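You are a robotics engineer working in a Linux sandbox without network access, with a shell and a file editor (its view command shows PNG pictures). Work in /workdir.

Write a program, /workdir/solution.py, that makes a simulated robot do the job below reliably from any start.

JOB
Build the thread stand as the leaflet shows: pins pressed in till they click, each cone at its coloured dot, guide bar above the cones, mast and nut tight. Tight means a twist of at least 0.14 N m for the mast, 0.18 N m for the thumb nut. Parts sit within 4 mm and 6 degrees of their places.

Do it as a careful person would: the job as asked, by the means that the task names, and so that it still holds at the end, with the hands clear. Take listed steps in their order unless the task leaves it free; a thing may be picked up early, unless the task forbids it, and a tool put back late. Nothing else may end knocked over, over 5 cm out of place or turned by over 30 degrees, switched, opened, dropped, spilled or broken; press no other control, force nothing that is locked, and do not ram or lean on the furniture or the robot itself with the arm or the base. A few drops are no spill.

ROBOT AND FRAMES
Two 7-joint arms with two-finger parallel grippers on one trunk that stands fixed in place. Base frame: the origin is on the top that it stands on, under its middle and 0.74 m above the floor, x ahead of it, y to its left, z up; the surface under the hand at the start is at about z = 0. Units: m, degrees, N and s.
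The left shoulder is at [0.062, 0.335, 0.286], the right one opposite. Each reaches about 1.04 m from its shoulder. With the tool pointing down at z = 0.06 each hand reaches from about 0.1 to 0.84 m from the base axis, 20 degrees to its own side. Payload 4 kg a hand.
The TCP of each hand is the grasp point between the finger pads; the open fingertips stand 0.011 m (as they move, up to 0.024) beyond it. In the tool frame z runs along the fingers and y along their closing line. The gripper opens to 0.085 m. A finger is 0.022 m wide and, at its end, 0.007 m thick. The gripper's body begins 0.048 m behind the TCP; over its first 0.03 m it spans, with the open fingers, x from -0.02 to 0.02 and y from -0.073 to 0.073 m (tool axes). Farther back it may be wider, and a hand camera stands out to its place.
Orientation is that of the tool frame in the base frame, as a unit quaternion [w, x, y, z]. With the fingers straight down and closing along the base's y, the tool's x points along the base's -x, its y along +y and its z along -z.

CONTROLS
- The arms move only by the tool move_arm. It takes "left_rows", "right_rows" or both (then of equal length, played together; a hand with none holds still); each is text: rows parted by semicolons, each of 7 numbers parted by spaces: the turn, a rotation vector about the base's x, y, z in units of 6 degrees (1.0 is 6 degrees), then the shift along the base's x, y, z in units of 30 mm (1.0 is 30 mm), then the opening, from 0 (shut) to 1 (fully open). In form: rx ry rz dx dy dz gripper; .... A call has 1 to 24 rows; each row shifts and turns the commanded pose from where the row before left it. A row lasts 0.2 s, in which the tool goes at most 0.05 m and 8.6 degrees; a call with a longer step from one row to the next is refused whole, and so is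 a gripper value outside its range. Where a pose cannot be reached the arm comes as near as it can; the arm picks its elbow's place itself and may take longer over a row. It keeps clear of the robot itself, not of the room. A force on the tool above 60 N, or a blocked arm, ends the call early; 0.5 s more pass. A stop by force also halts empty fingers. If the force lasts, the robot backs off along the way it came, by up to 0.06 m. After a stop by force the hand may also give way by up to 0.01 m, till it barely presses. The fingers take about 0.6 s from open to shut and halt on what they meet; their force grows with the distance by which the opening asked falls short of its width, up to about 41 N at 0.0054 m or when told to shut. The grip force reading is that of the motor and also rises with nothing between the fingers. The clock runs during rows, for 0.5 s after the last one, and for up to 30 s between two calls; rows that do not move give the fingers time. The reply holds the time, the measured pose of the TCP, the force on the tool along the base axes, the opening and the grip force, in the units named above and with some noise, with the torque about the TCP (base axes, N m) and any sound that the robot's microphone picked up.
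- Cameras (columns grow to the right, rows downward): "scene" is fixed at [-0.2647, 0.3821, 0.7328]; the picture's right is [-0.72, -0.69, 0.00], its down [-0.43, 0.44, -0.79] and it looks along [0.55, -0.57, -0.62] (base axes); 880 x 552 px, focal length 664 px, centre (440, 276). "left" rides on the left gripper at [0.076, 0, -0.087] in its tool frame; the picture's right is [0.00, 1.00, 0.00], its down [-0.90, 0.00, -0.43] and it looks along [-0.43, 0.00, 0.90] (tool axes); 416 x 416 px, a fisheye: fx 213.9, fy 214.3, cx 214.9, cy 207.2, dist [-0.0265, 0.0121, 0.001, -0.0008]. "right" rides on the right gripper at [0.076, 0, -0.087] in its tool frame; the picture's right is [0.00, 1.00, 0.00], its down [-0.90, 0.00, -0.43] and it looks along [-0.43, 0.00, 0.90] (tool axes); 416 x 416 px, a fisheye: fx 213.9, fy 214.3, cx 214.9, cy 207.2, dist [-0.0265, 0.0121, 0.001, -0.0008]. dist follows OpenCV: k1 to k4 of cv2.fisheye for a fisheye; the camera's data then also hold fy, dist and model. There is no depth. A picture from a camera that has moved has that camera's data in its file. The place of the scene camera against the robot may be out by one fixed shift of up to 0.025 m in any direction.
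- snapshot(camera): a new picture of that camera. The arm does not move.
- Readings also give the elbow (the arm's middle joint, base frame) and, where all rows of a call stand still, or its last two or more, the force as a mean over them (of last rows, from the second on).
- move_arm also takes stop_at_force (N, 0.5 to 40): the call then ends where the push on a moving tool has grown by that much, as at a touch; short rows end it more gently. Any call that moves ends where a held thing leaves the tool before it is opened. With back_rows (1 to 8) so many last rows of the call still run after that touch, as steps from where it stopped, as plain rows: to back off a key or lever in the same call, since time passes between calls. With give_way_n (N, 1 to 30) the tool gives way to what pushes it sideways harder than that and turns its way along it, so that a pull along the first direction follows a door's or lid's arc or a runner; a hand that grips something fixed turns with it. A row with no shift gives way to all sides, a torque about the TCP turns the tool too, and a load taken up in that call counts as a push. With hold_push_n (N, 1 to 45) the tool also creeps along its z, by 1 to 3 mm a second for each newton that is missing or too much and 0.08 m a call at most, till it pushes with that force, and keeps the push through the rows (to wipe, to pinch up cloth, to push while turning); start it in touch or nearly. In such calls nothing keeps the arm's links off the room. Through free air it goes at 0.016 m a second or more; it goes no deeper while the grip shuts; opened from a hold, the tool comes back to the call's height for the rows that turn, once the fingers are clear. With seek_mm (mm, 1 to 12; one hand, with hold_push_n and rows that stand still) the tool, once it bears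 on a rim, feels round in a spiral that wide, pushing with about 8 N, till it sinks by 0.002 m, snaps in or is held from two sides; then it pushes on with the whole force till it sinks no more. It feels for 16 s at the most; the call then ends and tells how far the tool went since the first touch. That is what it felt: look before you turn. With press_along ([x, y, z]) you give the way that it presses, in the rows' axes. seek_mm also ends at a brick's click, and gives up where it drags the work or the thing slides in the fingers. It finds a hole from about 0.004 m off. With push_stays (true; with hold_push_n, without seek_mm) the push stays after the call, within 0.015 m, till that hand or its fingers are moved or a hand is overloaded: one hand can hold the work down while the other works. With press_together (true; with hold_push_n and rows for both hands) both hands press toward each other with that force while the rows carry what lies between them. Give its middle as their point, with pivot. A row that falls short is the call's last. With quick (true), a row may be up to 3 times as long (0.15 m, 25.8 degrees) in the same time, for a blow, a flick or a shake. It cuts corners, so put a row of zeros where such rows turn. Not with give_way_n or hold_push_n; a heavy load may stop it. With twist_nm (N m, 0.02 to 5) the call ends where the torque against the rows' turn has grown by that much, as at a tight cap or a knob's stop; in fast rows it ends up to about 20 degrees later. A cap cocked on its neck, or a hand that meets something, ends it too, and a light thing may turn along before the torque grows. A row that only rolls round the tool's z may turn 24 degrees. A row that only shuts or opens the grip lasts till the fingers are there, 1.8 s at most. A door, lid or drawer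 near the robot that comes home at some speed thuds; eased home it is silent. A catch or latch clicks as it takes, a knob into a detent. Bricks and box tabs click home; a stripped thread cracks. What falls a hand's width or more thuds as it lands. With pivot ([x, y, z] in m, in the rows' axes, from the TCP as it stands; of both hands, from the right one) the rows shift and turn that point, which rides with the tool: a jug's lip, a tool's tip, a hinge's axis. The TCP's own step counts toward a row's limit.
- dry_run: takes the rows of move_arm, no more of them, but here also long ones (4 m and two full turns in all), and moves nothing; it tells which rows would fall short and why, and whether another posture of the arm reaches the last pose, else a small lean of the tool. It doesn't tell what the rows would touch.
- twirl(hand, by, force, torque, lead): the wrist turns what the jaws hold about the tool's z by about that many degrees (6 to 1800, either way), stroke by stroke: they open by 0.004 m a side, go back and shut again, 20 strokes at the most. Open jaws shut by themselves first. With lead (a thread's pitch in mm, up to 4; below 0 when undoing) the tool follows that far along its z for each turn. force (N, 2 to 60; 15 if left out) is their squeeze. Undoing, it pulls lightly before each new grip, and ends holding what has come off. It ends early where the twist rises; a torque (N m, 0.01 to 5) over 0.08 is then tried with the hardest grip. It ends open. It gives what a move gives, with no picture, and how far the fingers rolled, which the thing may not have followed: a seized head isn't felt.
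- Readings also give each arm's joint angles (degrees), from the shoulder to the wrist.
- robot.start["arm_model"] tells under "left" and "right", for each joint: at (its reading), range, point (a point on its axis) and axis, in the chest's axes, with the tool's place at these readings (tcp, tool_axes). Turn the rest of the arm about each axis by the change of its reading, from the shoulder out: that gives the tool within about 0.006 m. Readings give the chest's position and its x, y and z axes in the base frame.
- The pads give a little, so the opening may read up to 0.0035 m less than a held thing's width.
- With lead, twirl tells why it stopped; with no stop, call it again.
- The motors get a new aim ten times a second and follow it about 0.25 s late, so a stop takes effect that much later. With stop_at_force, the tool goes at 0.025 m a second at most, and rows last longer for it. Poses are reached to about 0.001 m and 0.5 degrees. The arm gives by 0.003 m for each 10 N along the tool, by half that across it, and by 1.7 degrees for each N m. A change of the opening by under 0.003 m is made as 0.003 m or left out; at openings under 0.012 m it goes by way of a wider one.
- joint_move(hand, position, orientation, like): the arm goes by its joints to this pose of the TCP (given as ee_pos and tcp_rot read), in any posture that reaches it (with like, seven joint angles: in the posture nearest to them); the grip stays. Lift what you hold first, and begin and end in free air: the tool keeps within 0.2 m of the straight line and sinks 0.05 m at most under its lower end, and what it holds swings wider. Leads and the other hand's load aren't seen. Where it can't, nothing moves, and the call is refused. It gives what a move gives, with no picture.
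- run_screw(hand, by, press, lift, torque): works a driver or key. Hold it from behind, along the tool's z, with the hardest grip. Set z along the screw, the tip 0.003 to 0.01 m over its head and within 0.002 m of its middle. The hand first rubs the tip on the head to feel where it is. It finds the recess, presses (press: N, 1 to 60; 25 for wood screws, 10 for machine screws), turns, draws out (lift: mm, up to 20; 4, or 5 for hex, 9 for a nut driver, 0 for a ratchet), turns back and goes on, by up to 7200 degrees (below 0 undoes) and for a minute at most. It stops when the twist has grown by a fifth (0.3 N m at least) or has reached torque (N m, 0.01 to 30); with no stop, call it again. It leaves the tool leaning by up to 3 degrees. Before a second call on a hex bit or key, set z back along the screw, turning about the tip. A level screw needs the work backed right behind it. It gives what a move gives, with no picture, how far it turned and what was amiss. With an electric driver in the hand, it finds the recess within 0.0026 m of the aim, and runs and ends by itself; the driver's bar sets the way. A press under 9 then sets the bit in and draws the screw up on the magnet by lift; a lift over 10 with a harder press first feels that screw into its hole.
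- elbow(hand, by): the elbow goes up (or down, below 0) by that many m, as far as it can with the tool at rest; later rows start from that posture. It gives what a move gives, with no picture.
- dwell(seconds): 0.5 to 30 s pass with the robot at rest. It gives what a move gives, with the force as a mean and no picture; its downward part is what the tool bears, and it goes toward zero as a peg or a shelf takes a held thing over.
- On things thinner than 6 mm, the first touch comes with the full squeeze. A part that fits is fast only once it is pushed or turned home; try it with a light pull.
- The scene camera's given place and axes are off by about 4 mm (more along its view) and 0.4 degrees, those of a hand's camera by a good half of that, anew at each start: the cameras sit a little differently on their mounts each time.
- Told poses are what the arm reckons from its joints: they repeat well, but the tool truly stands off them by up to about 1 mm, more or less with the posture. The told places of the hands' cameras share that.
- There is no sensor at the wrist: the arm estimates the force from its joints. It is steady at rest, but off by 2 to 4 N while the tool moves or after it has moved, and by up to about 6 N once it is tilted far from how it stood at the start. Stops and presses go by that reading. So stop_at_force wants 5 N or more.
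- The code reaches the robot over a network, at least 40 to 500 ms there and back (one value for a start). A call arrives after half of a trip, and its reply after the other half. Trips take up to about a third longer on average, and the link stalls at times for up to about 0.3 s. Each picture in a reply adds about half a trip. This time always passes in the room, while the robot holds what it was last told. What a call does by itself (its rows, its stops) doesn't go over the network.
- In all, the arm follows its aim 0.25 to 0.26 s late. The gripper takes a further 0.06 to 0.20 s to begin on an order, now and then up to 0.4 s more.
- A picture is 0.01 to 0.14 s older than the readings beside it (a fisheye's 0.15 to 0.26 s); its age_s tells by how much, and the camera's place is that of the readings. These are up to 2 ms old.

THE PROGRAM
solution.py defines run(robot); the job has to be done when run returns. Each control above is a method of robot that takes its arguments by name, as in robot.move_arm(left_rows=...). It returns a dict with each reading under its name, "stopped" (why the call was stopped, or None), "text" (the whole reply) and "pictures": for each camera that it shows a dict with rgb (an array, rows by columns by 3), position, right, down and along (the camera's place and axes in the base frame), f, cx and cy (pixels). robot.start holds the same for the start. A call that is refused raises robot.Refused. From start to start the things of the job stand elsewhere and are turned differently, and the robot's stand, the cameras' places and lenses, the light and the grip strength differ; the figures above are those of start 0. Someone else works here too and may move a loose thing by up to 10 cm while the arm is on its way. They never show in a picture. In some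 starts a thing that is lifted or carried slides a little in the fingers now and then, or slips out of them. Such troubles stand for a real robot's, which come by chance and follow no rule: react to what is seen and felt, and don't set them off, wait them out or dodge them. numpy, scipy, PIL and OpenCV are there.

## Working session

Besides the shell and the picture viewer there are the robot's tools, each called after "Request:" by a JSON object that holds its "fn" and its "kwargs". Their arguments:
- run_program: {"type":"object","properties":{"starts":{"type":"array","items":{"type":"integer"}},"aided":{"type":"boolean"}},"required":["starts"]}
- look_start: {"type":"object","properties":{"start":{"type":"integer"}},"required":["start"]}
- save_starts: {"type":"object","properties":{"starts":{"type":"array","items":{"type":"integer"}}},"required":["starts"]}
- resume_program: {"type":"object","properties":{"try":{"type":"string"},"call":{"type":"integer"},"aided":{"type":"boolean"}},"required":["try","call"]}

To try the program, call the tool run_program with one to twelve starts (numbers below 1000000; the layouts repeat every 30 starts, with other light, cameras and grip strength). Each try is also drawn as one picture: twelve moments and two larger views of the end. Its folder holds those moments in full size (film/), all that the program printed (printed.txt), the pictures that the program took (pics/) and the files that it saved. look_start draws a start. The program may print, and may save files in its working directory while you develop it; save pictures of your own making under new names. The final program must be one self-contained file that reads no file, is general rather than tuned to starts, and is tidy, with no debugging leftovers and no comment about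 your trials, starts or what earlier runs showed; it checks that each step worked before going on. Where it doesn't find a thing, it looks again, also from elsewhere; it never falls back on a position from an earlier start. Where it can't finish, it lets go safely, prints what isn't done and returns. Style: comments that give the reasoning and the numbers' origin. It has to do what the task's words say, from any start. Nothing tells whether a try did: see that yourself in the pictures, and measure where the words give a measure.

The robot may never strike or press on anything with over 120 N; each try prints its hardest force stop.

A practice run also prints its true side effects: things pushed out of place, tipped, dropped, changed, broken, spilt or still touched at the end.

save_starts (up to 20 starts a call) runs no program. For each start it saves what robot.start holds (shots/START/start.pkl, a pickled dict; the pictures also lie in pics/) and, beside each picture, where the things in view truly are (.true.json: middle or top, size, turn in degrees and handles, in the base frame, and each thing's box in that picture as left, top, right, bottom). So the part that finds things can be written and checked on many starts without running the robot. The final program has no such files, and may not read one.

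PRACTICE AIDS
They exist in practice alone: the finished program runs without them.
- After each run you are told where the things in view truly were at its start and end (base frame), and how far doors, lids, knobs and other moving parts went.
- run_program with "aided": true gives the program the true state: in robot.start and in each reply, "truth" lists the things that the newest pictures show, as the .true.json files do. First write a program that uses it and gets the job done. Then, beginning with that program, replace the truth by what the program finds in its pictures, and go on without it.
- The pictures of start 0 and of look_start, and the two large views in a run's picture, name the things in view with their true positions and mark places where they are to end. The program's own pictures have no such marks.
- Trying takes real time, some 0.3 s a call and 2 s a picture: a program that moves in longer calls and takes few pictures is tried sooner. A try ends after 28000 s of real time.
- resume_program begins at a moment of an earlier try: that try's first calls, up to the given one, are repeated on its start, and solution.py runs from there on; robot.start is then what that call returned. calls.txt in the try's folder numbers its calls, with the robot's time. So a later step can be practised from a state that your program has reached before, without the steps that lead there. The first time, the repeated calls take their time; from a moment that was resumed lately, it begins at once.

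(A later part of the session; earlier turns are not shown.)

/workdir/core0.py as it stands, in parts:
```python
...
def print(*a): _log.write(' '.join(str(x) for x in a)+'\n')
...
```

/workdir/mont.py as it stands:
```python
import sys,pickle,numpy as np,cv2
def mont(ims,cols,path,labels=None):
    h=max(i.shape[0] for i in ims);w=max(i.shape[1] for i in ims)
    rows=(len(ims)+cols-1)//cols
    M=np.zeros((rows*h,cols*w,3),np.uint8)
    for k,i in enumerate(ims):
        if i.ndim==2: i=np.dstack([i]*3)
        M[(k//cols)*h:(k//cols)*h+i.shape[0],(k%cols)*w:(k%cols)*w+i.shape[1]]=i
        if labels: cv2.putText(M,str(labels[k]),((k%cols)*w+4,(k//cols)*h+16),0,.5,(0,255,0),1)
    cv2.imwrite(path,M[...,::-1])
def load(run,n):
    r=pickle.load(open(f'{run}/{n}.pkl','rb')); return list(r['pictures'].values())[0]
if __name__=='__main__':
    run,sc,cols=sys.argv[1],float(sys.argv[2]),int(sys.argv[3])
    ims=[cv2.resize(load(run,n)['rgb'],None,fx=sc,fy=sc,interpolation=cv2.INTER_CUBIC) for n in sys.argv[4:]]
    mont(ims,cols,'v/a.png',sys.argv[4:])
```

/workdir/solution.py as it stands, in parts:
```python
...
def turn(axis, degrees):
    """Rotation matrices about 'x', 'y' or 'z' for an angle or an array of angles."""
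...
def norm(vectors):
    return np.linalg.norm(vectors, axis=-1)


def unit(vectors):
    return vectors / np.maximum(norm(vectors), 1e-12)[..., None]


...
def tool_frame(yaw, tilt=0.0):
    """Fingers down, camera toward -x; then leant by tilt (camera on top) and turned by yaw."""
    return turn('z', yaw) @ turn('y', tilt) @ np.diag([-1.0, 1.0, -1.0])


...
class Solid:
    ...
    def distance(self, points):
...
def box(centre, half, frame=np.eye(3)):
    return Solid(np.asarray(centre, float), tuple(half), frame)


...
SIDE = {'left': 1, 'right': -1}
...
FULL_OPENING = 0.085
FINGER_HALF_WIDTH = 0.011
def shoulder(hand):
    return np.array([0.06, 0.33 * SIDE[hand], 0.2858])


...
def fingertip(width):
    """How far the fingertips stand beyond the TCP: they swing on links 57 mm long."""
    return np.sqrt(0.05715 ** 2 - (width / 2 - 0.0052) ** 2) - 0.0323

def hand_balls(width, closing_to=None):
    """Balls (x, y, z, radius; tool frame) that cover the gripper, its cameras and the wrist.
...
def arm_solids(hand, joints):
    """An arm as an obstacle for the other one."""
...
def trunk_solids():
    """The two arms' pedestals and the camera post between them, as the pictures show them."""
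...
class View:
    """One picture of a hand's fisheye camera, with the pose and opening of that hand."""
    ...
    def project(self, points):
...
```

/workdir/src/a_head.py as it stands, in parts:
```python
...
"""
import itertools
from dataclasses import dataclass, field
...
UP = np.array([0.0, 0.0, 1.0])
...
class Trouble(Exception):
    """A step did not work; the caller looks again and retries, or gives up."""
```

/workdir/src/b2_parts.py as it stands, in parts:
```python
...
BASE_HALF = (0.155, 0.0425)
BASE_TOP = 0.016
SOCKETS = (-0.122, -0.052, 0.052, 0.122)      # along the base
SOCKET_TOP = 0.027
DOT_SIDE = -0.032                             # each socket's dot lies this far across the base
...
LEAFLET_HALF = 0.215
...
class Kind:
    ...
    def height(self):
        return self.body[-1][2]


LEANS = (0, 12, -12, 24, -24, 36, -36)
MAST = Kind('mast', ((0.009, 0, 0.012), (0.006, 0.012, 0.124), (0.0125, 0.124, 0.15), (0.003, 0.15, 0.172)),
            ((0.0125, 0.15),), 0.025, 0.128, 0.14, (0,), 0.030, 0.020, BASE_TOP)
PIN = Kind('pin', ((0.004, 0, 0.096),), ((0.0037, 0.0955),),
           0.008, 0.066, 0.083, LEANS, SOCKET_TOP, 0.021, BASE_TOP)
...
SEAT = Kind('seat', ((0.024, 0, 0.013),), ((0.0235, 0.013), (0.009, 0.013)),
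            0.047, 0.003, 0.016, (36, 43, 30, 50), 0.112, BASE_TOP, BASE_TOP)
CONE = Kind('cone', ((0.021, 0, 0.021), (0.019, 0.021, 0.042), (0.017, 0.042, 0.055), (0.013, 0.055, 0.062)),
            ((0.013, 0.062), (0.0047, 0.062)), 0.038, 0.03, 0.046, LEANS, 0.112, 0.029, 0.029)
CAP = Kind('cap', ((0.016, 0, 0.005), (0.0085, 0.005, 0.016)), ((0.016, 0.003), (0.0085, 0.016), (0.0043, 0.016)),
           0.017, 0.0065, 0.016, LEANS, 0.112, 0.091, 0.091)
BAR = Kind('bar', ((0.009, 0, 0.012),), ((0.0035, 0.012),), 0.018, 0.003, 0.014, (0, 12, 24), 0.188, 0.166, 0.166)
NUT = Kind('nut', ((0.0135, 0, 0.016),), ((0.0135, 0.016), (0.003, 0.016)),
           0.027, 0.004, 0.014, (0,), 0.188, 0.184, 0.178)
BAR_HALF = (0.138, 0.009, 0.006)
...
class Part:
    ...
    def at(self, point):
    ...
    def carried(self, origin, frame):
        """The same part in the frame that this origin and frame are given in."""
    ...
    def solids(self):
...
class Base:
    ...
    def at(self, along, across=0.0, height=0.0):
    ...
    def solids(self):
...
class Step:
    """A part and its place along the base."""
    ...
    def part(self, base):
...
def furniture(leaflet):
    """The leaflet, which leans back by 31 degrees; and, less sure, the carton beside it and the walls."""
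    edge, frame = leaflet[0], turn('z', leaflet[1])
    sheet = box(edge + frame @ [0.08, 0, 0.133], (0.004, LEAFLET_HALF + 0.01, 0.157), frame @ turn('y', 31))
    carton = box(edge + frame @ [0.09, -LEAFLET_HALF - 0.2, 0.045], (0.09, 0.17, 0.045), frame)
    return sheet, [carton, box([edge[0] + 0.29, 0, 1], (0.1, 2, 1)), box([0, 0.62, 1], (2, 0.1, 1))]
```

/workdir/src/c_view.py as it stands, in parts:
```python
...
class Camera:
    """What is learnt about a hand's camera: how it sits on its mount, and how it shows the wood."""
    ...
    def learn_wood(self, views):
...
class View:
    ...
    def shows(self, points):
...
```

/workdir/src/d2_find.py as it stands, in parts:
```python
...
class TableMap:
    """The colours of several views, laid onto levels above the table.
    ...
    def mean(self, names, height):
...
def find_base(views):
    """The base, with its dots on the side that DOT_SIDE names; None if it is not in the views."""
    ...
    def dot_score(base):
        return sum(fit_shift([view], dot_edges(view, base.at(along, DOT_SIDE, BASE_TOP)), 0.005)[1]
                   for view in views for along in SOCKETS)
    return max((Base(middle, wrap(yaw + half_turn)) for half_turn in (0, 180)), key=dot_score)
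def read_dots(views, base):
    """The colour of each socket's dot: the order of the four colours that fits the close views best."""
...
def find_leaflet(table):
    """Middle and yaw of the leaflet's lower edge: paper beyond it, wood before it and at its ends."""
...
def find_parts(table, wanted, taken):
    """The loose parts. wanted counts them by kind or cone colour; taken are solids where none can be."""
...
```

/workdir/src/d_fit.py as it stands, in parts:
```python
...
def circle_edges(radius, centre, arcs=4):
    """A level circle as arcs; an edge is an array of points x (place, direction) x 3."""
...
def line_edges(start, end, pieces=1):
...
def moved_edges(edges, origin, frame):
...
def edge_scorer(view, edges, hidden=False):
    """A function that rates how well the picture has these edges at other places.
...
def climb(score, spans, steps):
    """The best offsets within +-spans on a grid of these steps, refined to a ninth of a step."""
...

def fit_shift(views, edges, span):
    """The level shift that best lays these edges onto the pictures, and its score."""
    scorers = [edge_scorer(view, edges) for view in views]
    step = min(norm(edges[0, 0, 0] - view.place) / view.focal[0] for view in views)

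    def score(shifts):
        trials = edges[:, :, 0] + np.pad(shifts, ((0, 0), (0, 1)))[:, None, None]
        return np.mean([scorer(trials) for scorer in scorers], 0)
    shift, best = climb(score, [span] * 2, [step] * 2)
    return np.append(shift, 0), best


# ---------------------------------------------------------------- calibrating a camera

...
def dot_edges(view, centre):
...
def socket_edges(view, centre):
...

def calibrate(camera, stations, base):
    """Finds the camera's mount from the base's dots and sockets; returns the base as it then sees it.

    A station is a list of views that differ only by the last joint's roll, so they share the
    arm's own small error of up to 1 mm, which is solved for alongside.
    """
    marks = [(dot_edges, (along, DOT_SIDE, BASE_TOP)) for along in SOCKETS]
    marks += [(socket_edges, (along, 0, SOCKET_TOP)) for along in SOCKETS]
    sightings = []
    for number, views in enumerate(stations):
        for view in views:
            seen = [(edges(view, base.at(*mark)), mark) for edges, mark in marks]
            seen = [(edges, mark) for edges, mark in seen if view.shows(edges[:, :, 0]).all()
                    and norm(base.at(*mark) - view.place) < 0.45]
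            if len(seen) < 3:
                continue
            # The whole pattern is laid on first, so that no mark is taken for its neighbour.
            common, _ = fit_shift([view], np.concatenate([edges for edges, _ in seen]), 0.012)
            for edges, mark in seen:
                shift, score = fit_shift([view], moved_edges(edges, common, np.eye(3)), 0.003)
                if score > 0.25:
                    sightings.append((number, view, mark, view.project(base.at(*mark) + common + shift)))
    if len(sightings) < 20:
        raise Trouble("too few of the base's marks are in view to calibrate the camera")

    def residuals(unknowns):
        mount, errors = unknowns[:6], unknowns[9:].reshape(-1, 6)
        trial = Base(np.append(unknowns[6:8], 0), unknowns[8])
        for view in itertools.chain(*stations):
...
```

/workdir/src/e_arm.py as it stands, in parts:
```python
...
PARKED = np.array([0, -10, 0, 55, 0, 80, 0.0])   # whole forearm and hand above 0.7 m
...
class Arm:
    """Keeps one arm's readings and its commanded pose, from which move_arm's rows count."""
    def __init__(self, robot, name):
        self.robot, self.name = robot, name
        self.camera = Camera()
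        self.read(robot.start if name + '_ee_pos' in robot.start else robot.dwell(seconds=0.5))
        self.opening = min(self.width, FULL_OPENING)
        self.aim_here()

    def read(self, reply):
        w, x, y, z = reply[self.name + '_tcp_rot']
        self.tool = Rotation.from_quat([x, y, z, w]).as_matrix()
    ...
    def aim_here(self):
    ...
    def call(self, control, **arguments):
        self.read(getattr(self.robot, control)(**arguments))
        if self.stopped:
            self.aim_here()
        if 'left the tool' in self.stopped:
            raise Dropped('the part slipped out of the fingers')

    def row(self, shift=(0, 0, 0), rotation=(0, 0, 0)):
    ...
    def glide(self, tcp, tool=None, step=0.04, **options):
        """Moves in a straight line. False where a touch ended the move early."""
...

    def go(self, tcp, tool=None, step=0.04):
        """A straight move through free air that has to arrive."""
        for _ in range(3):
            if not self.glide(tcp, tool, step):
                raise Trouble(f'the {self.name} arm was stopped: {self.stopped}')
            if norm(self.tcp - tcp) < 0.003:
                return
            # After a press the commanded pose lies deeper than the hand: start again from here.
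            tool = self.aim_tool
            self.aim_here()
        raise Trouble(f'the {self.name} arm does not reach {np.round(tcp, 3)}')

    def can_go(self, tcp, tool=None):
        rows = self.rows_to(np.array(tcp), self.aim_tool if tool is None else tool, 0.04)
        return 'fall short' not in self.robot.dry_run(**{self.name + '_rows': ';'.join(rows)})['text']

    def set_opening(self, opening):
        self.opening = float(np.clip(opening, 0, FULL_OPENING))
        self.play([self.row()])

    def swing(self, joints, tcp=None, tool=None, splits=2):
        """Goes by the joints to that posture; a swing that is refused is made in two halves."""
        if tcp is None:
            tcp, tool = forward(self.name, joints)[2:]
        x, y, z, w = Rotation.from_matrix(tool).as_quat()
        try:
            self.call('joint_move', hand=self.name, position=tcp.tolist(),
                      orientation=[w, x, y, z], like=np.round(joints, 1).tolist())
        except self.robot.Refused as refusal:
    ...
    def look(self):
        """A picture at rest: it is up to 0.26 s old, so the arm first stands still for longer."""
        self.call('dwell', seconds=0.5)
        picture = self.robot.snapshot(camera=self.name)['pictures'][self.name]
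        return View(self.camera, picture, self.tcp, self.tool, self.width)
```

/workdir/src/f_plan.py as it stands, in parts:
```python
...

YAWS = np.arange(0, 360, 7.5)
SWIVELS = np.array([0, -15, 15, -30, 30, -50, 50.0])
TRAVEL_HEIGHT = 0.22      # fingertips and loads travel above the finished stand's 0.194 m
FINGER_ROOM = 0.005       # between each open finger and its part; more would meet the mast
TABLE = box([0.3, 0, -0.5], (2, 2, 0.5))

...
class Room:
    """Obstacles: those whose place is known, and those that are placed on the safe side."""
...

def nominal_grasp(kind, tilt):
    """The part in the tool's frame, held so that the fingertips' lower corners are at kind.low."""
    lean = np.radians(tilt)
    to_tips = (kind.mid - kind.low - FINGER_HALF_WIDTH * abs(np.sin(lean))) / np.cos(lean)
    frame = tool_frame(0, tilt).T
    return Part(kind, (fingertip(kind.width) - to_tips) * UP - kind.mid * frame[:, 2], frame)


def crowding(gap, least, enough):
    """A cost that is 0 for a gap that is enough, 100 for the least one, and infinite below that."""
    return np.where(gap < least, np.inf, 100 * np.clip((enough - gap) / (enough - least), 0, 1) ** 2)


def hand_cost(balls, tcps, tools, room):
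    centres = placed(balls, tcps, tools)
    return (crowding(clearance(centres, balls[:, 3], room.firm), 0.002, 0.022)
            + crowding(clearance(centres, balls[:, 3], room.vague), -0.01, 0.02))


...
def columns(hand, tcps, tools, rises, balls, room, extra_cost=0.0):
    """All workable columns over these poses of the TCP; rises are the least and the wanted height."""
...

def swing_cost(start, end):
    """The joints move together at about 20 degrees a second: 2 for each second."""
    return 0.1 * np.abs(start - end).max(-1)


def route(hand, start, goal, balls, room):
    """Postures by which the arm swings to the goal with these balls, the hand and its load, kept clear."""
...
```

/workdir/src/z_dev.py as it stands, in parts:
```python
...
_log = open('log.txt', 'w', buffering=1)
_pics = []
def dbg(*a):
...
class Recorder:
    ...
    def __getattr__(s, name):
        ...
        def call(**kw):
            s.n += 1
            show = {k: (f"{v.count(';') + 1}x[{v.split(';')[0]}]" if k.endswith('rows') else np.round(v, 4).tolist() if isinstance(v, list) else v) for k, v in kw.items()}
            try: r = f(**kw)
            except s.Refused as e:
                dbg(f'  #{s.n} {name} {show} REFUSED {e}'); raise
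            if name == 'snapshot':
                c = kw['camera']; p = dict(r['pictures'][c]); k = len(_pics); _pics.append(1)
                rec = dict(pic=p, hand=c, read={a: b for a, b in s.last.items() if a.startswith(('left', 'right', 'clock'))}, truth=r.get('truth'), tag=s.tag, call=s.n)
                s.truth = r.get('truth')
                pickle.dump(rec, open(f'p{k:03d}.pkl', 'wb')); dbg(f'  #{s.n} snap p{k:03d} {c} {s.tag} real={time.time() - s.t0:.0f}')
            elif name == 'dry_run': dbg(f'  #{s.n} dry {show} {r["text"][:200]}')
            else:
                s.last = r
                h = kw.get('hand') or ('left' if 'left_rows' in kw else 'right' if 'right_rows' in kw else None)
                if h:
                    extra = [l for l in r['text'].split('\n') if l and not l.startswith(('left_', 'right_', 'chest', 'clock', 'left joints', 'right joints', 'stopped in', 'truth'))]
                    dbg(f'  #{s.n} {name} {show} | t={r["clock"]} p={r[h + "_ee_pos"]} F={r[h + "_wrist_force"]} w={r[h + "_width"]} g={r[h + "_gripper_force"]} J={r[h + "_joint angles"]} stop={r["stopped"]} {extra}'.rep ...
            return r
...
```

```bash
cd /workdir; python3 - <<'E'
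p='src/f_plan.py'; s=open(p).read()
a=s.index("def nominal_grasp"); b=s.index("def crowding")
s=s[:a]+'''def grasps(kind):
    """The ways to hold a part, the best first: a cost, the tool's lean, the part in the tool's frame.

    The fingertips' lower corners come to kind.low. The bar may also be held off its middle.
    """
    for offset in (0, 0.026, -0.026) if kind is BAR else (0,):
        for rank, tilt in enumerate(kind.tilts):
            lean = np.radians(tilt)
            to_tips = (kind.mid - kind.low - FINGER_HALF_WIDTH * abs(np.sin(lean))) / np.cos(lean)
            frame = tool_frame(0, tilt).T
            foot = (fingertip(kind.width) - to_tips) * UP - frame @ [offset, 0, kind.mid]
            yield rank * (16 if kind is PIN else 6) + 800 * abs(offset), tilt, Part(kind, foot, frame)


def open_hand(kind):
    return hand_balls(kind.width + 2 * FINGER_ROOM, kind.width)


'''+s[b:]
s=s.replace("room.firm), 0.002, 0.022)","room.firm), 0.0, 0.02)")
s=s.replace('''def swing_cost(start, end):''','''def pick_columns(hand, part, tilt, held, room):
    tools = tool_frame(part.yaw + np.array([0, 180]) if part.kind is BAR else YAWS, tilt)
    rises = (0.09, TRAVEL_HEIGHT - part.foot[2])
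    return columns(hand, part.foot - tools @ held.foot, tools, rises, open_hand(part.kind), room)


def place_columns(hand, target, tilt, held, room):
    """The fingers open only at the bottom; on the way up they close again, to pass the mast."""
    kind = target.kind
    tools = tool_frame(target.yaw + (np.array([0, 180]) if kind is BAR else YAWS), tilt)
    tcps = target.foot - tools @ held.foot - (PIN_SLIDE if kind is PIN else 0) * UP
    opened = tcps[:, None] + np.linspace(0, kind.above, 3)[:, None] * UP
    opening_cost = 0.5 * hand_cost(open_hand(kind), opened, tools[:, None], room).max(1)
    rises = (kind.entry + LOOK_HEIGHT - kind.home, TRAVEL_HEIGHT - kind.home)
    return columns(hand, tcps, tools, rises, hand_balls(kind.width), room, opening_cost)


def twirl_columns(hand, target, stroke, room):
    """Upright columns from which the open hand can roll clockwise by stroke degrees."""
    kind, held = target.kind, next(grasps(target.kind))[2]
    tools = tool_frame(YAWS)
    tcps = target.foot - tools @ held.foot
    around = hand_cost(hand_balls(kind.width + 0.012, kind.width), tcps, tools, room)
    swept = np.max([np.roll(around, turned) for turned in range(int(stroke / (YAWS[1] - YAWS[0])) + 3)], 0)
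    found = columns(hand, tcps, tools, (0.05, TRAVEL_HEIGHT - kind.home - kind.low), open_hand(kind), room, swept)
    # Tightening turns the last joint toward its end on the arm's own side: it starts well short of that.
    return [column for column in found if -135 < SIDE[hand] * column.joints[6] < max(-60, 130 - stroke)]


def swing_cost(start, end):''')
s=s.replace("TABLE = box(","LOOK_HEIGHT = 0.06        # from this far above its pin, a held cone no longer hides the pin's top\nPIN_SLIDE = 0.008         # a pin may slide this far in the fingers while it is pressed\nTABLE = box(")
s=s.replace("YAWS = np.arange(0, 360, 7.5)","YAWS = np.arange(0, 360, 6.0)")
open(p,'w').write(s)

p='src/b2_parts.py'; s=open(p).read()
s=s.replace('''        return self.body[-1][2]
''','''        return self.body[-1][2]

    @property
    def above(self):
        """How far the hand rises from its grip till the fingertips are above the part."""
        return self.height - self.low + 0.004
''')
open(p,'w').write(s)

p='src/d_fit.py'; s=open(p).read()
a=s.index("def fit_shift"); b=s.index("# ---------------------------------------------------------------- calibrating")
s=s[:a]+'''def hidden_by(view, edges, solids):
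    """Which of the edges' points lie behind one of the solids."""
    points = edges[:, :, 0, None]
    probes = points + unit(view.place - points) * np.arange(0.002, 0.2, 0.003)[:, None]
    hidden = np.zeros(edges.shape[:2], bool)
    for solid in solids:
        hidden |= (solid.distance(probes) < -0.0005).any(-1)
    return hidden


def fit_level(views, edges_in, middle, span, twist=0.0, solids=()):
    """The level shift and the turn about middle that best lay the edges_in(view) onto the views.

    Returns these and their score. Edges behind the solids do not count.
    """
    models = [edges_in(view) for view in views]
    scorers = [edge_scorer(view, edges, hidden_by(view, edges, solids)) for view, edges in zip(views, models)]
    pixel = min(norm(middle - view.place) / view.focal[0] for view in views)
    reach = max(norm(edges[:, :, 0] - middle).max() for edges in models)

    def score(trials):
        frames = np.swapaxes(turn('z', trials[:, 2]), 1, 2)[:, None]
        middles = (middle + trials * [1, 1, 0])[:, None, None]
        return np.mean([scorer((edges[:, :, 0] - middle) @ frames + middles)
                        for scorer, edges in zip(scorers, models)], 0)
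    found, best = climb(score, [span, span, twist], [pixel, pixel, np.degrees(pixel / reach)])
    note(views, models, middle, found, best, solids)  # dev
    return found * [1, 1, 0], found[2], best


def part_edges(view, part):
    """A part's rims, and the outlines of its long cylinders as this camera sees them."""
    edges = [circle_edges(radius, height * UP) for radius, height in part.kind.rims]
    if part.kind is BAR:
        corners = np.array([[1, 1, 2], [-1, 1, 2], [-1, -1, 2], [1, -1, 2]]) * BAR_HALF
        edges += [circle_edges(0.0025, [along, 0, BAR.height], 2) for along in SOCKETS]
        edges += [line_edges(corners[i - 1], corners[i], 4 if i % 2 else 1) for i in range(4)]
    if part.kind in (MAST, PIN):
        side = unit(np.cross(UP, (view.place - part.foot) @ part.frame))
        edges += [line_edges(sign * radius * side + max(low, 0.025) * UP, sign * radius * side + high * UP,
                             1 + int((high - low) / 0.04))
                  for radius, low, high in part.kind.body if high > 0.025 for sign in (-1, 1)]
    return moved_edges(np.concatenate(edges), part.foot, part.frame)


def fit_part(views, part, span, solids=()):
    """The part where the views show it, within span of where it is thought to be; and the score."""
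    shift, twist, score = fit_level(views, lambda view: part_edges(view, part), part.at(UP * part.kind.height),
                                    span, 2.0 if part.kind is BAR else 0.0, [*part.solids(), *solids])
    return Part(part.kind, part.foot + shift, turn('z', twist) @ part.frame, part.colour), score


'''+s[b:]
s=s.replace('''            common, _ = fit_shift([view], np.concatenate([edges for edges, _ in seen]), 0.012)
            for edges, mark in seen:
                shift, score = fit_shift([view], moved_edges(edges, common, np.eye(3)), 0.003)
''','''            common = fit_level([view], lambda _: np.concatenate([edges for edges, _ in seen]), base.middle, 0.012)[0]
            for edges, mark in seen:
                edges = moved_edges(edges, common, np.eye(3))
                shift, _, score = fit_level([view], lambda _: edges, base.at(*mark), 0.003)
''')
s=s.replace('''def calibrate(camera''','''def fit_base(views, base, span, solids=()):
    """The base where the views show it, by its dots, its sockets and its outline; and the score."""
    corners = [base.at(x * BASE_HALF[0], y * BASE_HALF[1], BASE_TOP) for x, y in ((1, 1), (-1, 1), (-1, -1), (1, -1))]
    outline = [line_edges(corners[i - 1], corners[i], 3 if i % 2 else 2) for i in range(4)]

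    def edges_in(view):
        return np.concatenate(outline + [dot_edges(view, base.at(along, DOT_SIDE, BASE_TOP)) for along in SOCKETS]
                              + [socket_edges(view, base.at(along, 0, SOCKET_TOP)) for along in SOCKETS])
    shift, twist, score = fit_level(views, edges_in, base.middle, span, np.degrees(span / BASE_HALF[0]), solids)
    return Base(base.middle + shift, base.yaw + twist), score


def calibrate(camera''')
open(p,'w').write(s)

p='src/d2_find.py'; s=open(p).read()
s=s.replace('''        return sum(fit_shift([view], dot_edges(view, base.at(along, DOT_SIDE, BASE_TOP)), 0.005)[1]
                   for view in views for along in SOCKETS)''','''        dots = [base.at(along, DOT_SIDE, BASE_TOP) for along in SOCKETS]
        return sum(fit_level([view], lambda _: dot_edges(view, dot), dot, 0.005)[2] for view in views for dot in dots)''')
open(p,'w').write(s)

p='src/e_arm.py'; s=open(p).read()
s=s.replace('''        self.camera = Camera()
''','''        self.camera = Camera()
        self.held = None      # the part in the fingers, in the tool's frame
''')
s=s.replace('''        if 'left the tool' in self.stopped:
''','''        if 'left the tool' in self.stopped:
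            self.held = None
''')
a=s.index("    def go("); b=s.index("    def can_go")
s=s[:a]+'''    def go(self, tcp, tool=None, step=0.04):
        """A straight move through free air that has to arrive."""
        force = self.force
        for _ in range(3):
            if not self.glide(tcp, tool, step):
                raise Trouble(f'the {self.name} arm was stopped: {self.stopped}')
            if norm(self.tcp - tcp) < 0.003:
                return
            if norm(self.force) > max(norm(force), 10):
                break
            # After a press the commanded pose lies deeper than the hand: start again from here.
            tool = self.aim_tool
            self.aim_here()
        raise Trouble(f'the {self.name} arm does not reach {np.round(tcp, 3)}')

    def feel_down(self, depth, step=0.0025):
        """Goes down by depth, or till it touches something. True where it touched.

        The force reading wanders by up to 4 N, so 6 N count as a touch. A stop comes 0.25 s late:
        at 2.5 mm a row that adds 3 mm of the arm's give, or 10 N.
        """
        return not self.glide(self.aim - depth * UP, step=step, stop_at_force=6)

    @property
    def load(self):
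        return self.held.carried(self.tcp, self.tool)

'''+s[b:]
open(p,'w').write(s)

p='src/z_dev.py'; s=open(p).read()
s+='''_notes = []
_quiet = [False]
def note(views, models, middle, found, best, solids):
    if _quiet[0]: return
    for v, e in list(zip(views, models))[:1]:
        pts = (e[:, :, 0] - middle) @ turn('z', found[2]).T + middle + found * [1, 1, 0]
        vis = v.shows(e[:, :, 0]) & ~hidden_by(v, e, solids)
        _notes.append(dict(k=getattr(v, 'k', -1), px=v.project(pts)[vis], found=found, score=best))
    pickle.dump(_notes, open('notes.pkl', 'wb'))
'''
s=s.replace("tag=s.tag, call=s.n)","tag=s.tag, call=s.n, ctx=pickle.dumps(_ctx[0]()) if _ctx else None)").replace("_pics = []","_pics = []; _ctx = []")
open(p,'w').write(s)
p='src/e_arm.py'; s=open(p).read()
s=s.replace("        return View(self.camera, picture, self.tcp, self.tool, self.width)","        _v = View(self.camera, picture, self.tcp, self.tool, self.width); _v.k = len(_pics) - 1; return _v  # dev\n        return View(self.camera, picture, self.tcp, self.tool, self.width)")
open(p,'w').write(s)
E
cat > src/g_job.py <<'E'
# ---------------------------------------------------------------- the job

# Where each camera looks from (x, y, and the tool's yaw), 0.4 m above the table. The far views
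# have the steel parts against the wood; the near ones see both sides of the post and the pedestals.
VIEWPOINTS = {'right': ((0.2, -0.56, -90), (0.38, -0.5, -60), (0.4, -0.22, 0), (0.16, -0.14, 0)),
              'left': ((0.16, 0.14, 0), (0.4, 0.0, 0), (0.38, 0.22, 0), (0.27, 0.33, -90))}
VIEW_HEIGHT = 0.4
LEFT_WALL = box([0, 0.62, 1], (2, 0.1, 1))
# Where a part does not go on, it is tried 1.5 and 3 mm around: the chamfers take up about 1 mm.
SEARCH = [np.zeros(3)] + [radius * turn('z', angle)[:, 0] for radius, count in ((0.0015, 6), (0.003, 12))
                          for angle in np.arange(count) * 360 / count]
TORQUE = {MAST: 0.3, NUT: 0.24}
THREAD_LEAD = 1.0      # mm, an M6 thread


class Job:
    def __init__(self, robot):
        self.arms = {hand: Arm(robot, hand) for hand in ('right', 'left')}
        self.base = self.leaflet = None
        self.steps, self.done = [], []       # done: the steps whose parts are on the base
        self.loose, self.holders = [], []
        self.surveys = 0

    # ------------------------------------------------------------ the room

    def stand(self, but_at=None):
        """The solids of the parts that are on the base, except those at one place."""
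        return [solid for step in self.done if step.along != but_at for solid in step.part(self.base).solids()]

    def room(self, hand, picking=None, placing=None):
        """What this hand has to avoid while the other is parked, apart from what it works on."""
        firm = trunk_solids() + arm_solids('left' if hand == 'right' else 'right', PARKED)
        if self.leaflet is None:
            # Before anything is known, all of the table counts as covered to the mast's height.
            return Room(firm, [box([0.3, 0, 0.09], (2, 2, 0.1)), box([0.79, 0, 1], (0.1, 2, 1)), LEFT_WALL])
        sheet, vague = furniture(self.leaflet)
        firm += [sheet, *self.holders] + [solid for part in self.loose if part is not picking
                                          for solid in part.solids()]
        firm += self.stand(placing.along) if placing else self.stand() + self.base.solids()
        return Room(firm, vague + [LEFT_WALL])

    # ------------------------------------------------------------ moving about

    def swing_to(self, arm, joints, tcp=None, tool=None):
        balls = hand_balls(arm.width)
        if arm.held:
            balls = np.concatenate([balls, arm.held.balls()])
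        for via in route(arm.name, arm.joints, joints, balls, self.room(arm.name))[:-1]:
            arm.swing(via)
        arm.swing(joints, tcp, tool)

    def park(self, arm):
        if np.abs(arm.joints - PARKED)[:6].max() > 5:
            self.swing_to(arm, np.append(PARKED[:6], np.clip(arm.joints[6], -160, 160)))

    def enter(self, column, opening=None):
        """Parks the other arm and brings this one to the column's top."""
        for hand, arm in self.arms.items():
            if hand != column.hand:
                self.park(arm)
        arm = self.arms[column.hand]
        if opening is not None and abs(opening - arm.opening) > 0.002:
            arm.set_opening(opening)
        self.swing_to(arm, column.joints, column.top, column.tool)
        arm.ceiling = column.top[2]
        return arm

    def nearest(self, found):
        """The best of these columns, counting the way to it."""
        if not found:
            raise Trouble('no arm has room for that')
        return min(found, key=self.entry_cost)

    def entry_cost(self, column):
        return column.cost + swing_cost(self.arms[column.hand].joints, column.joints)

    def withdraw(self, arm, step=0.04):
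        """Goes back up the column that the arm is in."""
        if arm.aim[2] < arm.ceiling - 0.001:
            arm.go([*arm.aim[:2], arm.ceiling], step=step)

    # ------------------------------------------------------------ looking

    def look_from(self, arm, place, yaw):
        turned = np.arange(-90, 91, 15)
        tools = tool_frame(yaw + turned)
        found = columns(arm.name, place - tools @ CAMERA_IN_TOOL, tools, (0, 0), hand_balls(FULL_OPENING),
                        self.room(arm.name), 0.6 * abs(turned))
        return [self.enter(self.nearest(found), FULL_OPENING).look()] if found else []

    def look_around(self):
        """Views of the whole table, from other places each time."""
        offset = (0.03 if self.surveys else 0) * turn('z', 137.5 * self.surveys)[:, 0]
        self.surveys += 1
        views = []
        for hand, arm in self.arms.items():
            arm.robot.tag = 'survey'  # dev
            own = [view for x, y, yaw in VIEWPOINTS[hand]
                   for view in self.look_from(arm, offset + [x, y, VIEW_HEIGHT], yaw)]
            if arm.camera.wood is None:
                arm.camera.learn_wood(own)
            views += own
        return views

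    def roll_views(self, arm):
        """Two stations above the base, at each of which the camera rolls round the shut fingers.

        Nothing tall stands on the base's middle line yet, and the camera passes above the mast.
        """
        spots = [self.base.at(along) for along in np.linspace(-0.12, 0.12, 9)]
        spot = min(spots, key=lambda spot: abs(norm((spot - shoulder(arm.name))[:2]) - 0.42)
                   + 0.3 * norm(spot - self.base.middle))
        outward = spot - shoulder(arm.name)
        yaws = np.degrees(np.arctan2(outward[1], outward[0])) + np.array([50, 137, 223, 310])
        room = Room(self.room(arm.name).firm, [LEFT_WALL])
        stations = []
        for height in (0.27, 0.14):
            tcp = spot + height * UP
            ends = [columns(arm.name, tcp[None], tool_frame(yaws[[i]]), (0, 0), hand_balls(0), room) for i in range(4)]
            poses = [min(found, key=lambda column: column.cost) for found in ends if found]
            poses.sort(key=lambda column: column.joints[6] * -np.sign(arm.joints[6]))
            arm.robot.tag = f'cal{height}'  # dev
            stations.append([])
            for column in poses:
                if not stations[0]:
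                    self.enter(column, 0)
                else:
                    arm.go(tcp)
                    arm.swing(column.joints, tcp, column.tool)
                stations[-1].append(arm.look())
        self.withdraw(arm)
        return stations

    def get_bearings(self):
        """Finds the base, calibrates both cameras on it, and reads which colour goes where."""
        views = self.look_around()
        _quiet[0] = True  # dev
        self.base = find_base(views)
        if self.base is None:
            raise Trouble('the base is not in view')
        close = []
        for arm in reversed(self.arms.values()):
            stations = self.roll_views(arm)
            close += itertools.chain(*stations)
            own = [[view] for view in views if view.camera is arm.camera]
            self.base = calibrate(arm.camera, stations + own, self.base)
        colours = read_dots(close, self.base)
        dbg('dots', colours)  # dev
        order = sorted(SOCKETS, key=abs)
        self.steps = ([Step(MAST)] + [Step(kind, along) for kind in (PIN, SEAT) for along in order]
                      + [Step(CONE, along, colours[SOCKETS.index(along)]) for along in order]
                      + [Step(CAP, along) for along in order] + [Step(BAR), Step(NUT)])
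        self.take_stock(views)
        _quiet[0] = False  # dev

    def take_stock(self, views):
        """Finds the leaflet and all parts that are still loose."""
        table = TableMap(views)
        self.leaflet = self.leaflet or find_leaflet(table)
        if self.leaflet is None:
            raise Trouble('the leaflet is not in view')
        wanted = Counter(step.colour or step.kind for step in self.steps if step not in self.done)
        edge, frame = self.leaflet[0], turn('z', self.leaflet[1])
        taken = trunk_solids() + self.base.solids() + [box(edge + frame @ [0.1, 0, 0], (0.1, LEAFLET_HALF, 0.1), frame)]
        self.loose = find_parts(table, wanted, taken)
        dbg('loose', [(p.kind.name, p.colour, p.foot[:2].round(4).tolist()) for p in self.loose])  # dev
E
cat > src/x_surv2.py <<'E'
def run(robot):
    robot = Recorder(robot)
    job = Job(robot)
    try: job.get_bearings()
    except Exception: dbg(traceback.format_exc())
E
cat > build.py <<'E'
import sys,re
MODS=['a_head','b_geom','b2_parts','c_view','d_fit','d2_find','e_arm','f_plan','g_job']
def build(final=False,extra=()):
    src='\n\n'.join(open(f'/workdir/src/{m}.py').read() for m in MODS+([] if final else ['z_dev'])+list(extra))
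    if final: src=''.join(l for l in src.splitlines(True) if not l.rstrip().endswith('# dev'))
    return src
if __name__=='__main__':
    a=sys.argv[1:]; final='final' in a
    src=build(final,[x for x in a if x!='final']); compile(src,'solution.py','exec'); open('/workdir/solution.py','w').write(src); print(len(src.splitlines()),'lines')
E
sed -i 's/^import itertools$/import itertools\nfrom collections import Counter/' src/a_head.py
python3 - <<'E'
p='/workdir/src/b2_parts.py'; s=open(p).read()
s=s.replace(", box([0, 0.62, 1], (2, 0.1, 1))]","]").replace("the carton beside it and the walls","the carton beside it and the wall")
open(p,'w').write(s)
p='/workdir/src/e_arm.py'; s=open(p).read()
s=s.replace("        self.aim_here()\n\n    def read","        self.aim_here()\n        self.ceiling = self.tcp[2]      # the top of the column that it works in\n\n    def read")
open(p,'w').write(s)
E
python3 build.py x_surv2
```

```text
1342 lines
```

Request:
{"fn": "run_program", "kwargs": {"starts": [22,4], "aided": true}}

```text
start 22: the program ran to its end; ended at 197 s after 93 calls; force stops 0; side effects: none; picture: runs/015_start22/film.png
truly, at the start (base frame, m): thread stand base middle [0.219, -0.282, 0.015], turned 84.0 degrees; cone seat middle [0.305, 0.206, 0.007], turned -176.0 degrees; thread cone middle [0.286, -0.487, 0.031], turned 137.0 degrees; spool cap middle [0.469, 0.238, 0.008], turned -157.0 degrees; cone seat middle [0.137, 0.133, 0.007], turned -56.0 degrees; thread cone middle [0.317, -0.279, 0.031], turned -104.0 degrees; spool cap middle [0.301, -0.025, 0.008], turned -117.0 degrees; cone seat middle [0.329, 0.118, 0.007], turned -96.0 degrees; thread cone middle [0.379, -0.441, 0.031], turned -105.0 degrees; spool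 cap middle [0.246, 0.04, 0.008], turned -52.0 degrees; cone seat middle [0.179, -0.044, 0.007], turned -42.0 degrees; thread cone middle [0.367, -0.376, 0.031], turned -85.0 degrees; spool cap middle [0.268, -0.08, 0.008], turned -78.0 degrees; guide bar middle [0.373, -0.184, 0.006], turned -92.0 degrees; mast middle [0.445, -0.238, 0.098], turned -172.0 degrees; spool pin middle [0.439, 0.03, 0.053], turned 180.0 degrees
truly, at the end (base frame, m): thread stand base middle [0.219, -0.282, 0.015], turned 84.0 degrees; cone seat middle [0.305, 0.206, 0.007], turned -176.0 degrees; thread cone middle [0.286, -0.487, 0.031], turned 137.0 degrees; spool cap middle [0.469, 0.238, 0.008], turned -157.0 degrees; cone seat middle [0.137, 0.133, 0.007], turned -56.0 degrees; thread cone middle [0.317, -0.279, 0.031], turned -104.0 degrees; spool cap middle [0.301, -0.025, 0.008], turned -117.0 degrees; cone seat middle [0.329, 0.118, 0.007], turned -96.0 degrees; thread cone middle [0.379, -0.441, 0.031], turned -105.0 degrees; spool cap middle [0.246, 0.04, 0.008], turned -52.0 degrees; cone seat middle [0.179, -0.044, 0.007], turned -42.0 degrees; thread cone middle [0.367, -0.376, 0.031], turned -85.0 degrees; spool cap middle [0.268, -0.08, 0.008], turned -78.0 degrees; guide bar middle [0.373, -0.184, 0.006], turned -92.0 degrees; mast middle [0.445, -0.238, 0.098], turned -172.0 degrees; spool pin middle [0.439, 0.03, 0.053], turned 180.0 degrees

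start 4: the program ran to its end; ended at 173 s after 93 calls; force stops 0; side effects: none; picture: runs/015_start4/film.png
truly, at the start (base frame, m): thread stand base middle [0.245, 0.111, 0.015], turned 107.0 degrees; cone seat middle [0.31, 0.317, 0.007], turned -97.0 degrees; thread cone middle [0.377, -0.288, 0.031], turned -45.0 degrees; spool cap middle [0.466, 0.422, 0.008], turned 154.0 degrees; cone seat middle [0.232, 0.408, 0.007], turned -90.0 degrees; thread cone middle [0.366, -0.109, 0.031], turned -68.0 degrees; spool cap middle [0.45, 0.332, 0.008], turned 19.0 degrees; cone seat middle [0.309, 0.413, 0.007], turned -94.0 degrees; thread cone middle [0.41, -0.189, 0.031], turned 150.0 degrees; spool cap middle [0.12, 0.413, 0.008], turned 96.0 degrees; cone seat middle [0.181, 0.326, 0.007], turned -4.0 degrees; thread cone middle [0.134, -0.162, 0.031], turned -103.0 degrees; spool cap middle [0.379, 0.277, 0.008], turned -164.0 degrees; guide bar middle [0.386, 0.072, 0.006], turned -85.0 degrees; mast middle [0.468, -0.045, 0.098], turned 165.0 degrees; spool pin middle [0.479, 0.202, 0.053], turned 170.0 degrees
truly, at the end (base frame, m): thread stand base middle [0.245, 0.111, 0.015], turned 107.0 degrees; cone seat middle [0.31, 0.317, 0.007], turned -97.0 degrees; thread cone middle [0.377, -0.288, 0.031], turned -45.0 degrees; spool cap middle [0.466, 0.422, 0.008], turned 154.0 degrees; cone seat middle [0.232, 0.408, 0.007], turned -90.0 degrees; thread cone middle [0.366, -0.109, 0.031], turned -68.0 degrees; spool cap middle [0.45, 0.332, 0.008], turned 19.0 degrees; cone seat middle [0.309, 0.413, 0.007], turned -94.0 degrees; thread cone middle [0.41, -0.189, 0.031], turned 150.0 degrees; spool cap middle [0.12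, 0.413, 0.008], turned 96.0 degrees; cone seat middle [0.181, 0.326, 0.007], turned -4.0 degrees; thread cone middle [0.134, -0.162, 0.031], turned -103.0 degrees; spool cap middle [0.379, 0.277, 0.008], turned -164.0 degrees; guide bar middle [0.386, 0.072, 0.006], turned -85.0 degrees; mast middle [0.468, -0.045, 0.098], turned 165.0 degrees; spool pin middle [0.479, 0.202, 0.053], turned 170.0 degrees
```

```bash
cd /workdir; for s in 22 4; do grep -v "^  #" runs/015_start$s/log.txt | tr '\n' '|' | sed 's/|   / /g' | tr '|' '\n' | cut -c1-700; done; grep "joint_move" runs/015_start4/log.txt | sed 's/.*like: //' | sed 's/F=.*J=/J=/' | cut -c1-190; grep snap runs/015_start4/log.txt | tail -1; python3 dv.py runs/015_start4 0.9 5 0 1 2 3 4 5 6 7 8 9 12 13 14 15 20
```

```text
base 0.8609237 [ 0.216 -0.282  0.   ] 84.0
calib 55 miss [0.18 0.36 1.12] mount [ 0.94 -1.53  1.72] [ 0.19 -0.03 -0.04] base [ 0.2196 -0.2822 84.2251] err [[0.1, 0.0, -0.1, 0.5, -0.2, 0.2], [-0.1, -0.0, 0.2, 0.4, -0.2, -0.2]]
calib 68 miss [0.18 0.31 3.11] mount [1.73 3.12 3.43] [-0.04  0.18 -0.11] base [ 0.2194 -0.2822 84.194 ] err [[-0.1, -0.0, -0.3, 0.4, 0.1, 0.1], [-0.1, -0.1, 0.1, 0.4, -0.1, -0.1]]
dots ('red', 'yellow', 'green', 'blue')
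leaflet 0.5377941 [0.512 0.018 0.   ] 0.0
bar 0.6798876 [ 0.374 -0.184  0.   ] 88.0
cone red peak 0.9465 [ 0.286 -0.488] next 0.364 [-0.08  0.45]
cone yellow peak 0.9034 [ 0.318 -0.278] next 0.3126 [ 0.206 -0.76 ]
cone green peak 0.9346 [ 0.378 -0.44 ] next 0.1597 [0.626 0.258]
cone blue peak 0.8959 [ 0.366 -0.376] next 0.237 [ 0.15  -0.758]
seat  peak 0.8251 [0.136 0.132] peak 0.8143 [0.304 0.206] peak 0.7591 [0.33  0.118] peak 0.7335 [ 0.18  -0.044] next 0.3177 [ 0.124 -0.786]
cap  peak 0.5348 [0.468 0.238] peak 0.5228 [ 0.27 -0.08] peak 0.4786 [ 0.302 -0.024] peak 0.436 [0.248 0.04 ] next 0.3303 [ 0.596 -0.8  ]
nut  peak 0.7351 [0.428 0.102] next 0.2712 [ 0.534 -0.312]
mast  peak 0.8675 [ 0.446 -0.236] next 0.5896 [ 0.134 -0.43 ]
pin  peak 0.6831 [ 0.216 -0.736] peak 0.5452 [ 0.438 -0.02 ] peak 0.5313 [ 0.438 -0.12 ] peak 0.5073 [ 0.438 -0.07 ] next 0.5031 [ 0.648 -0.566]
loose [('bar', '', [0.374, -0.184]), ('cone', 'red', [0.286, -0.488]), ('cone', 'yellow', [0.318, -0.278]), ('cone', 'green', [0.378, -0.44]), ('cone', 'blue', [0.366, -0.376]), ('seat', '', [0.136, 0.132]), ('seat', '', [0.304, 0.206]), ('seat', '', [0.33, 0.118]), ('seat', '', [0.18, -0.044]), ('cap', '', [0.468, 0.238]), ('cap', '', [0.27, -0.08]), ('cap', '', [0.302, -0.024]), ('cap', '', [0.248, 0.04]), ('nut', '', [0.428, 0.102]), ('mast', '', [0.446, -0.236]), ('pin', '', [0.216, -0.736]), ('pin', '', [0.438, -0.02]), ('pin', '', [0.438, -0.12]), ('pin', '', [0.438, -0.07])]
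base 0.82534206 [0.246 0.112 0.   ] 106.5
calib 77 miss [0.17 0.33 0.62] mount [-0.8  -2.46  1.02] [ 0.06 -0.06 -0.24] base [  0.2445   0.1111 107.2784] err [[-0.1, -0.0, -0.0, 0.2, -0.0, 0.0], [0.1, -0.1, 0.1, 0.6, -0.1, -0.3]]
calib 59 miss [0.18 0.34 0.55] mount [1.34 4.44 1.45] [-0.02  0.09  0.15] base [  0.2445   0.1104 107.1158] err [[0.0, -0.0, -0.1, 0.0, -0.1, 0.1], [0.1, -0.1, -0.0, -0.5, -0.7, -0.2]]
dots ('red', 'yellow', 'green', 'blue')
leaflet 0.6833519 [0.522 0.176 0.   ] 0.0
bar 0.8709775 [0.386 0.072 0.   ] 95.0
cone red peak 0.9566 [ 0.376 -0.288] next 0.4189 [-0.06   0.246]
cone yellow peak 0.9484 [ 0.366 -0.108] next 0.3582 [ 0.43  -0.636]
cone green peak 0.9055 [ 0.408 -0.188] next 0.0872 [ 0.55 -0.67]
cone blue peak 0.4276 [ 0.132 -0.162] next 0.4007 [ 0.146 -0.582]
seat  peak 0.9332 [0.232 0.408] peak 0.8026 [0.31  0.316] peak 0.7715 [0.18  0.326] peak 0.7595 [0.308 0.412] next 0.2977 [-0.052 -0.044]
cap  peak 0.8607 [0.448 0.33 ] peak 0.8312 [0.462 0.42 ] peak 0.8299 [0.378 0.276] peak 0.7872 [0.124 0.41 ] next 0.2462 [ 0.082 -0.586]
nut  peak 0.9403 [0.388 0.382] next 0.4483 [-0.064  0.48 ]
mast  peak 0.8412 [ 0.466 -0.044] next 0.4913 [ 0.39  -0.262]
pin  peak 0.6221 [ 0.216 -0.58 ] peak 0.5438 [0.47  0.152] peak 0.5365 [0.344 0.292] peak 0.4634 [0.622 0.436] next 0.462 [0.452 0.054]
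loose [('bar', '', [0.386, 0.072]), ('cone', 'red', [0.376, -0.288]), ('cone', 'yellow', [0.366, -0.108]), ('cone', 'green', [0.408, -0.188]), ('cone', 'blue', [0.132, -0.162]), ('seat', '', [0.232, 0.408]), ('seat', '', [0.31, 0.316]), ('seat', '', [0.18, 0.326]), ('seat', '', [0.308, 0.412]), ('cap', '', [0.448, 0.33]), ('cap', '', [0.462, 0.42]), ('cap', '', [0.378, 0.276]), ('cap', '', [0.124, 0.41]), ('nut', '', [0.388, 0.382]), ('mast', '', [0.466, -0.044]), ('pin', '', [0.216, -0.58]), ('pin', '', [0.47, 0.152]), ('pin', '', [0.344, 0.292]), ('pin', '', [0.622, 0.436])]
[0.0, -10.0, 0.0, 55.0, 0.0, 80.0, -142.2]} | t=2.4 p=[0.463, 0.3301, 0.745] J=[1.3, -10.0, 0.7, 55.0, 0.9, 80.0, -142.7] stop=None []
[-65.4, 4.5, 0.0, 100.7, -0.0, 74.7, 155.4]} | t=8.1 p=[0.1999, -0.636, 0.3127] J=[-60.5, 4.6, 5.8, 100.7, -0.6, 75.0, 156.4] stop=None []
[-33.4, 16.8, -0.0, 85.4, -0.0, 77.8, 153.4]} | t=11.4 p=[0.4184, -0.566, 0.3133] J=[-34.6, 16.8, -1.5, 85.3, 0.5, 77.9, 153.1] stop=None []
[12.3, 16.0, -0.0, 86.4, -0.0, 77.6, 152.7]} | t=15.4 p=[0.4735, -0.2396, 0.313] J=[11.8, 15.9, -0.4, 86.6, 0.1, 77.3, 152.8] stop=None []
[47.2, -6.1, -0.0, 111.1, -0.0, 74.9, 132.8]} | t=18.8 p=[0.2353, -0.1402, 0.3127] J=[45.3, -6.0, -1.6, 111.1, -0.1, 75.0, 133.4] stop=None []
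[0.0, -10.0, 0.0, 55.0, 0.0, 80.0, 133.5]} | t=23.4 p=[0.4628, -0.3309, 0.7454] J=[3.7, -10.0, 2.6, 54.8, 1.2, 80.3, 132.9] stop=None []
[47.2, -6.1, 0.0, 111.1, 0.0, 74.9, 132.8]} | t=38.0 p=[0.2368, 0.1398, 0.3133] J=[47.4, -5.9, 0.4, 110.9, 0.2, 75.2, 132.8] stop=None []
[38.4, 31.1, 0.0, 63.2, 0.0, 85.7, 141.6]} | t=42.0 p=[0.4763, 0.0006, 0.3131] J=[37.7, 31.1, -1.2, 63.2, 0.7, 85.7, 141.4] stop=None []
[12.9, 13.4, 0.0, 89.9, 0.0, 76.7, 152.1]} | t=45.2 p=[0.453, 0.2398, 0.3131] J=[15.0, 13.2, 3.0, 90.1, -0.7, 76.5, 153.2] stop=None []
[19.9, -11.2, 0.0, 115.2, 0.0, 76.0, -109.9]} | t=60.2 p=[0.2703, 0.254, 0.3131] J=[15.7, -11.2, -2.7, 115.1, -0.8, 76.0, -108.1] stop=None []
[56.5, 14.6, 0.0, 96.6, 0.0, 68.8, -130.0]} | t=67.1 p=[0.2801, -0.0035, 0.2696] J=[55.7, 14.9, -1.0, 96.3, 0.4, 69.1, -130.5] stop=None []
[56.5, 14.6, 0.0, 96.6, 0.0, 68.8, -43.0]} | t=74.1 p=[0.28, -0.0028, 0.2705] J=[55.7, 14.7, -0.6, 96.3, 0.0, 69.2, -42.6] stop=None []
[56.5, 14.6, 0.0, 96.6, 0.0, 68.8, 43.0]} | t=81.1 p=[0.2795, -0.0032, 0.27] J=[54.1, 14.6, -3.0, 96.7, 1.0, 68.6, 41.9] stop=None []
[56.5, 14.6, 0.0, 96.6, 0.0, 68.8, 130.0]} | t=88.1 p=[0.2799, -0.0032, 0.2698] J=[53.2, 14.7, -4.1, 96.6, 1.1, 68.7, 128.7] stop=None []
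[56.5, 24.4, 0.0, 109.8, 0.0, 45.7, 130.0]} | t=91.5 p=[0.2799, -0.0029, 0.14] J=[57.5, 24.3, 1.6, 110.0, -1.0, 45.6, 131.3] stop=None []
[56.5, 24.4, 0.0, 109.8, 0.0, 45.7, 43.0]} | t=98.6 p=[0.2797, -0.0031, 0.1396] J=[55.2, 24.6, -1.5, 109.7, 0.8, 45.8, 42.4] stop=None []
[56.5, 24.4, 0.0, 109.8, 0.0, 45.7, -43.0]} | t=105.5 p=[0.2797, -0.0028, 0.1398] J=[56.3, 24.4, 0.0, 109.9, 0.1, 45.7, -42.7] stop=None []
[56.5, 24.4, 0.0, 109.8, 0.0, 45.7, -130.0]} | t=112.5 p=[0.28, -0.0032, 0.14] J=[57.8, 24.5, 1.8, 109.7, -0.9, 45.9, -129.0] stop=None []
[0.0, -10.0, 0.0, 55.0, 0.0, 80.0, -129.4]} | t=120.0 p=[0.4625, 0.33, 0.7445] J=[-0.7, -10.0, -0.2, 54.9, -0.4, 80.1, -129.1] stop=None []
[62.2, 19.0, -0.0, 90.3, -0.0, 70.7, 130.0]} | t=125.1 p=[0.2621, 0.0536, 0.2696] J=[61.7, 19.0, -0.6, 90.3, 0.3, 70.6, 129.9] stop=None []
[62.2, 19.0, -0.0, 90.3, -0.0, 70.7, 43.0]} | t=132.3 p=[0.2621, 0.0536, 0.2699] J=[60.6, 19.1, -2.1, 90.2, 0.9, 70.7, 42.5] stop=None []
[62.2, 19.0, -0.0, 90.3, -0.0, 70.7, -43.0]} | t=139.2 p=[0.2624, 0.0537, 0.2696] J=[62.3, 19.0, 0.5, 90.4, -0.3, 70.5, -42.4] stop=None []
[62.2, 19.0, -0.0, 90.3, -0.0, 70.7, -130.0]} | t=146.2 p=[0.2627, 0.0537, 0.2699] J=[63.2, 18.9, 1.6, 90.5, -0.4, 70.4, -129.2] stop=None []
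[62.2, 28.1, -0.0, 103.3, -0.0, 48.7, -130.0]} | t=149.5 p=[0.2627, 0.0536, 0.1401] J=[63.1, 27.9, 1.5, 103.5, -0.8, 48.4, -128.9] stop=None []
[62.2, 28.1, -0.0, 103.3, -0.0, 48.7, -43.0]} | t=156.5 p=[0.2624, 0.0539, 0.1397] J=[61.0, 28.2, -1.5, 103.0, 1.0, 48.9, -43.6] stop=None []
[62.2, 28.1, -0.0, 103.3, -0.0, 48.7, 43.0]} | t=163.4 p=[0.262, 0.0538, 0.1401] J=[60.0, 28.1, -3.0, 103.2, 2.1, 48.7, 41.2] stop=None []
[62.2, 28.1, -0.0, 103.3, -0.0, 48.7, 130.0]} | t=170.4 p=[0.2622, 0.054, 0.1397] J=[59.8, 28.1, -3.0, 103.4, 1.7, 48.4, 128.7] stop=None []
  #92 snap p023 right cal0.14 real=202
```

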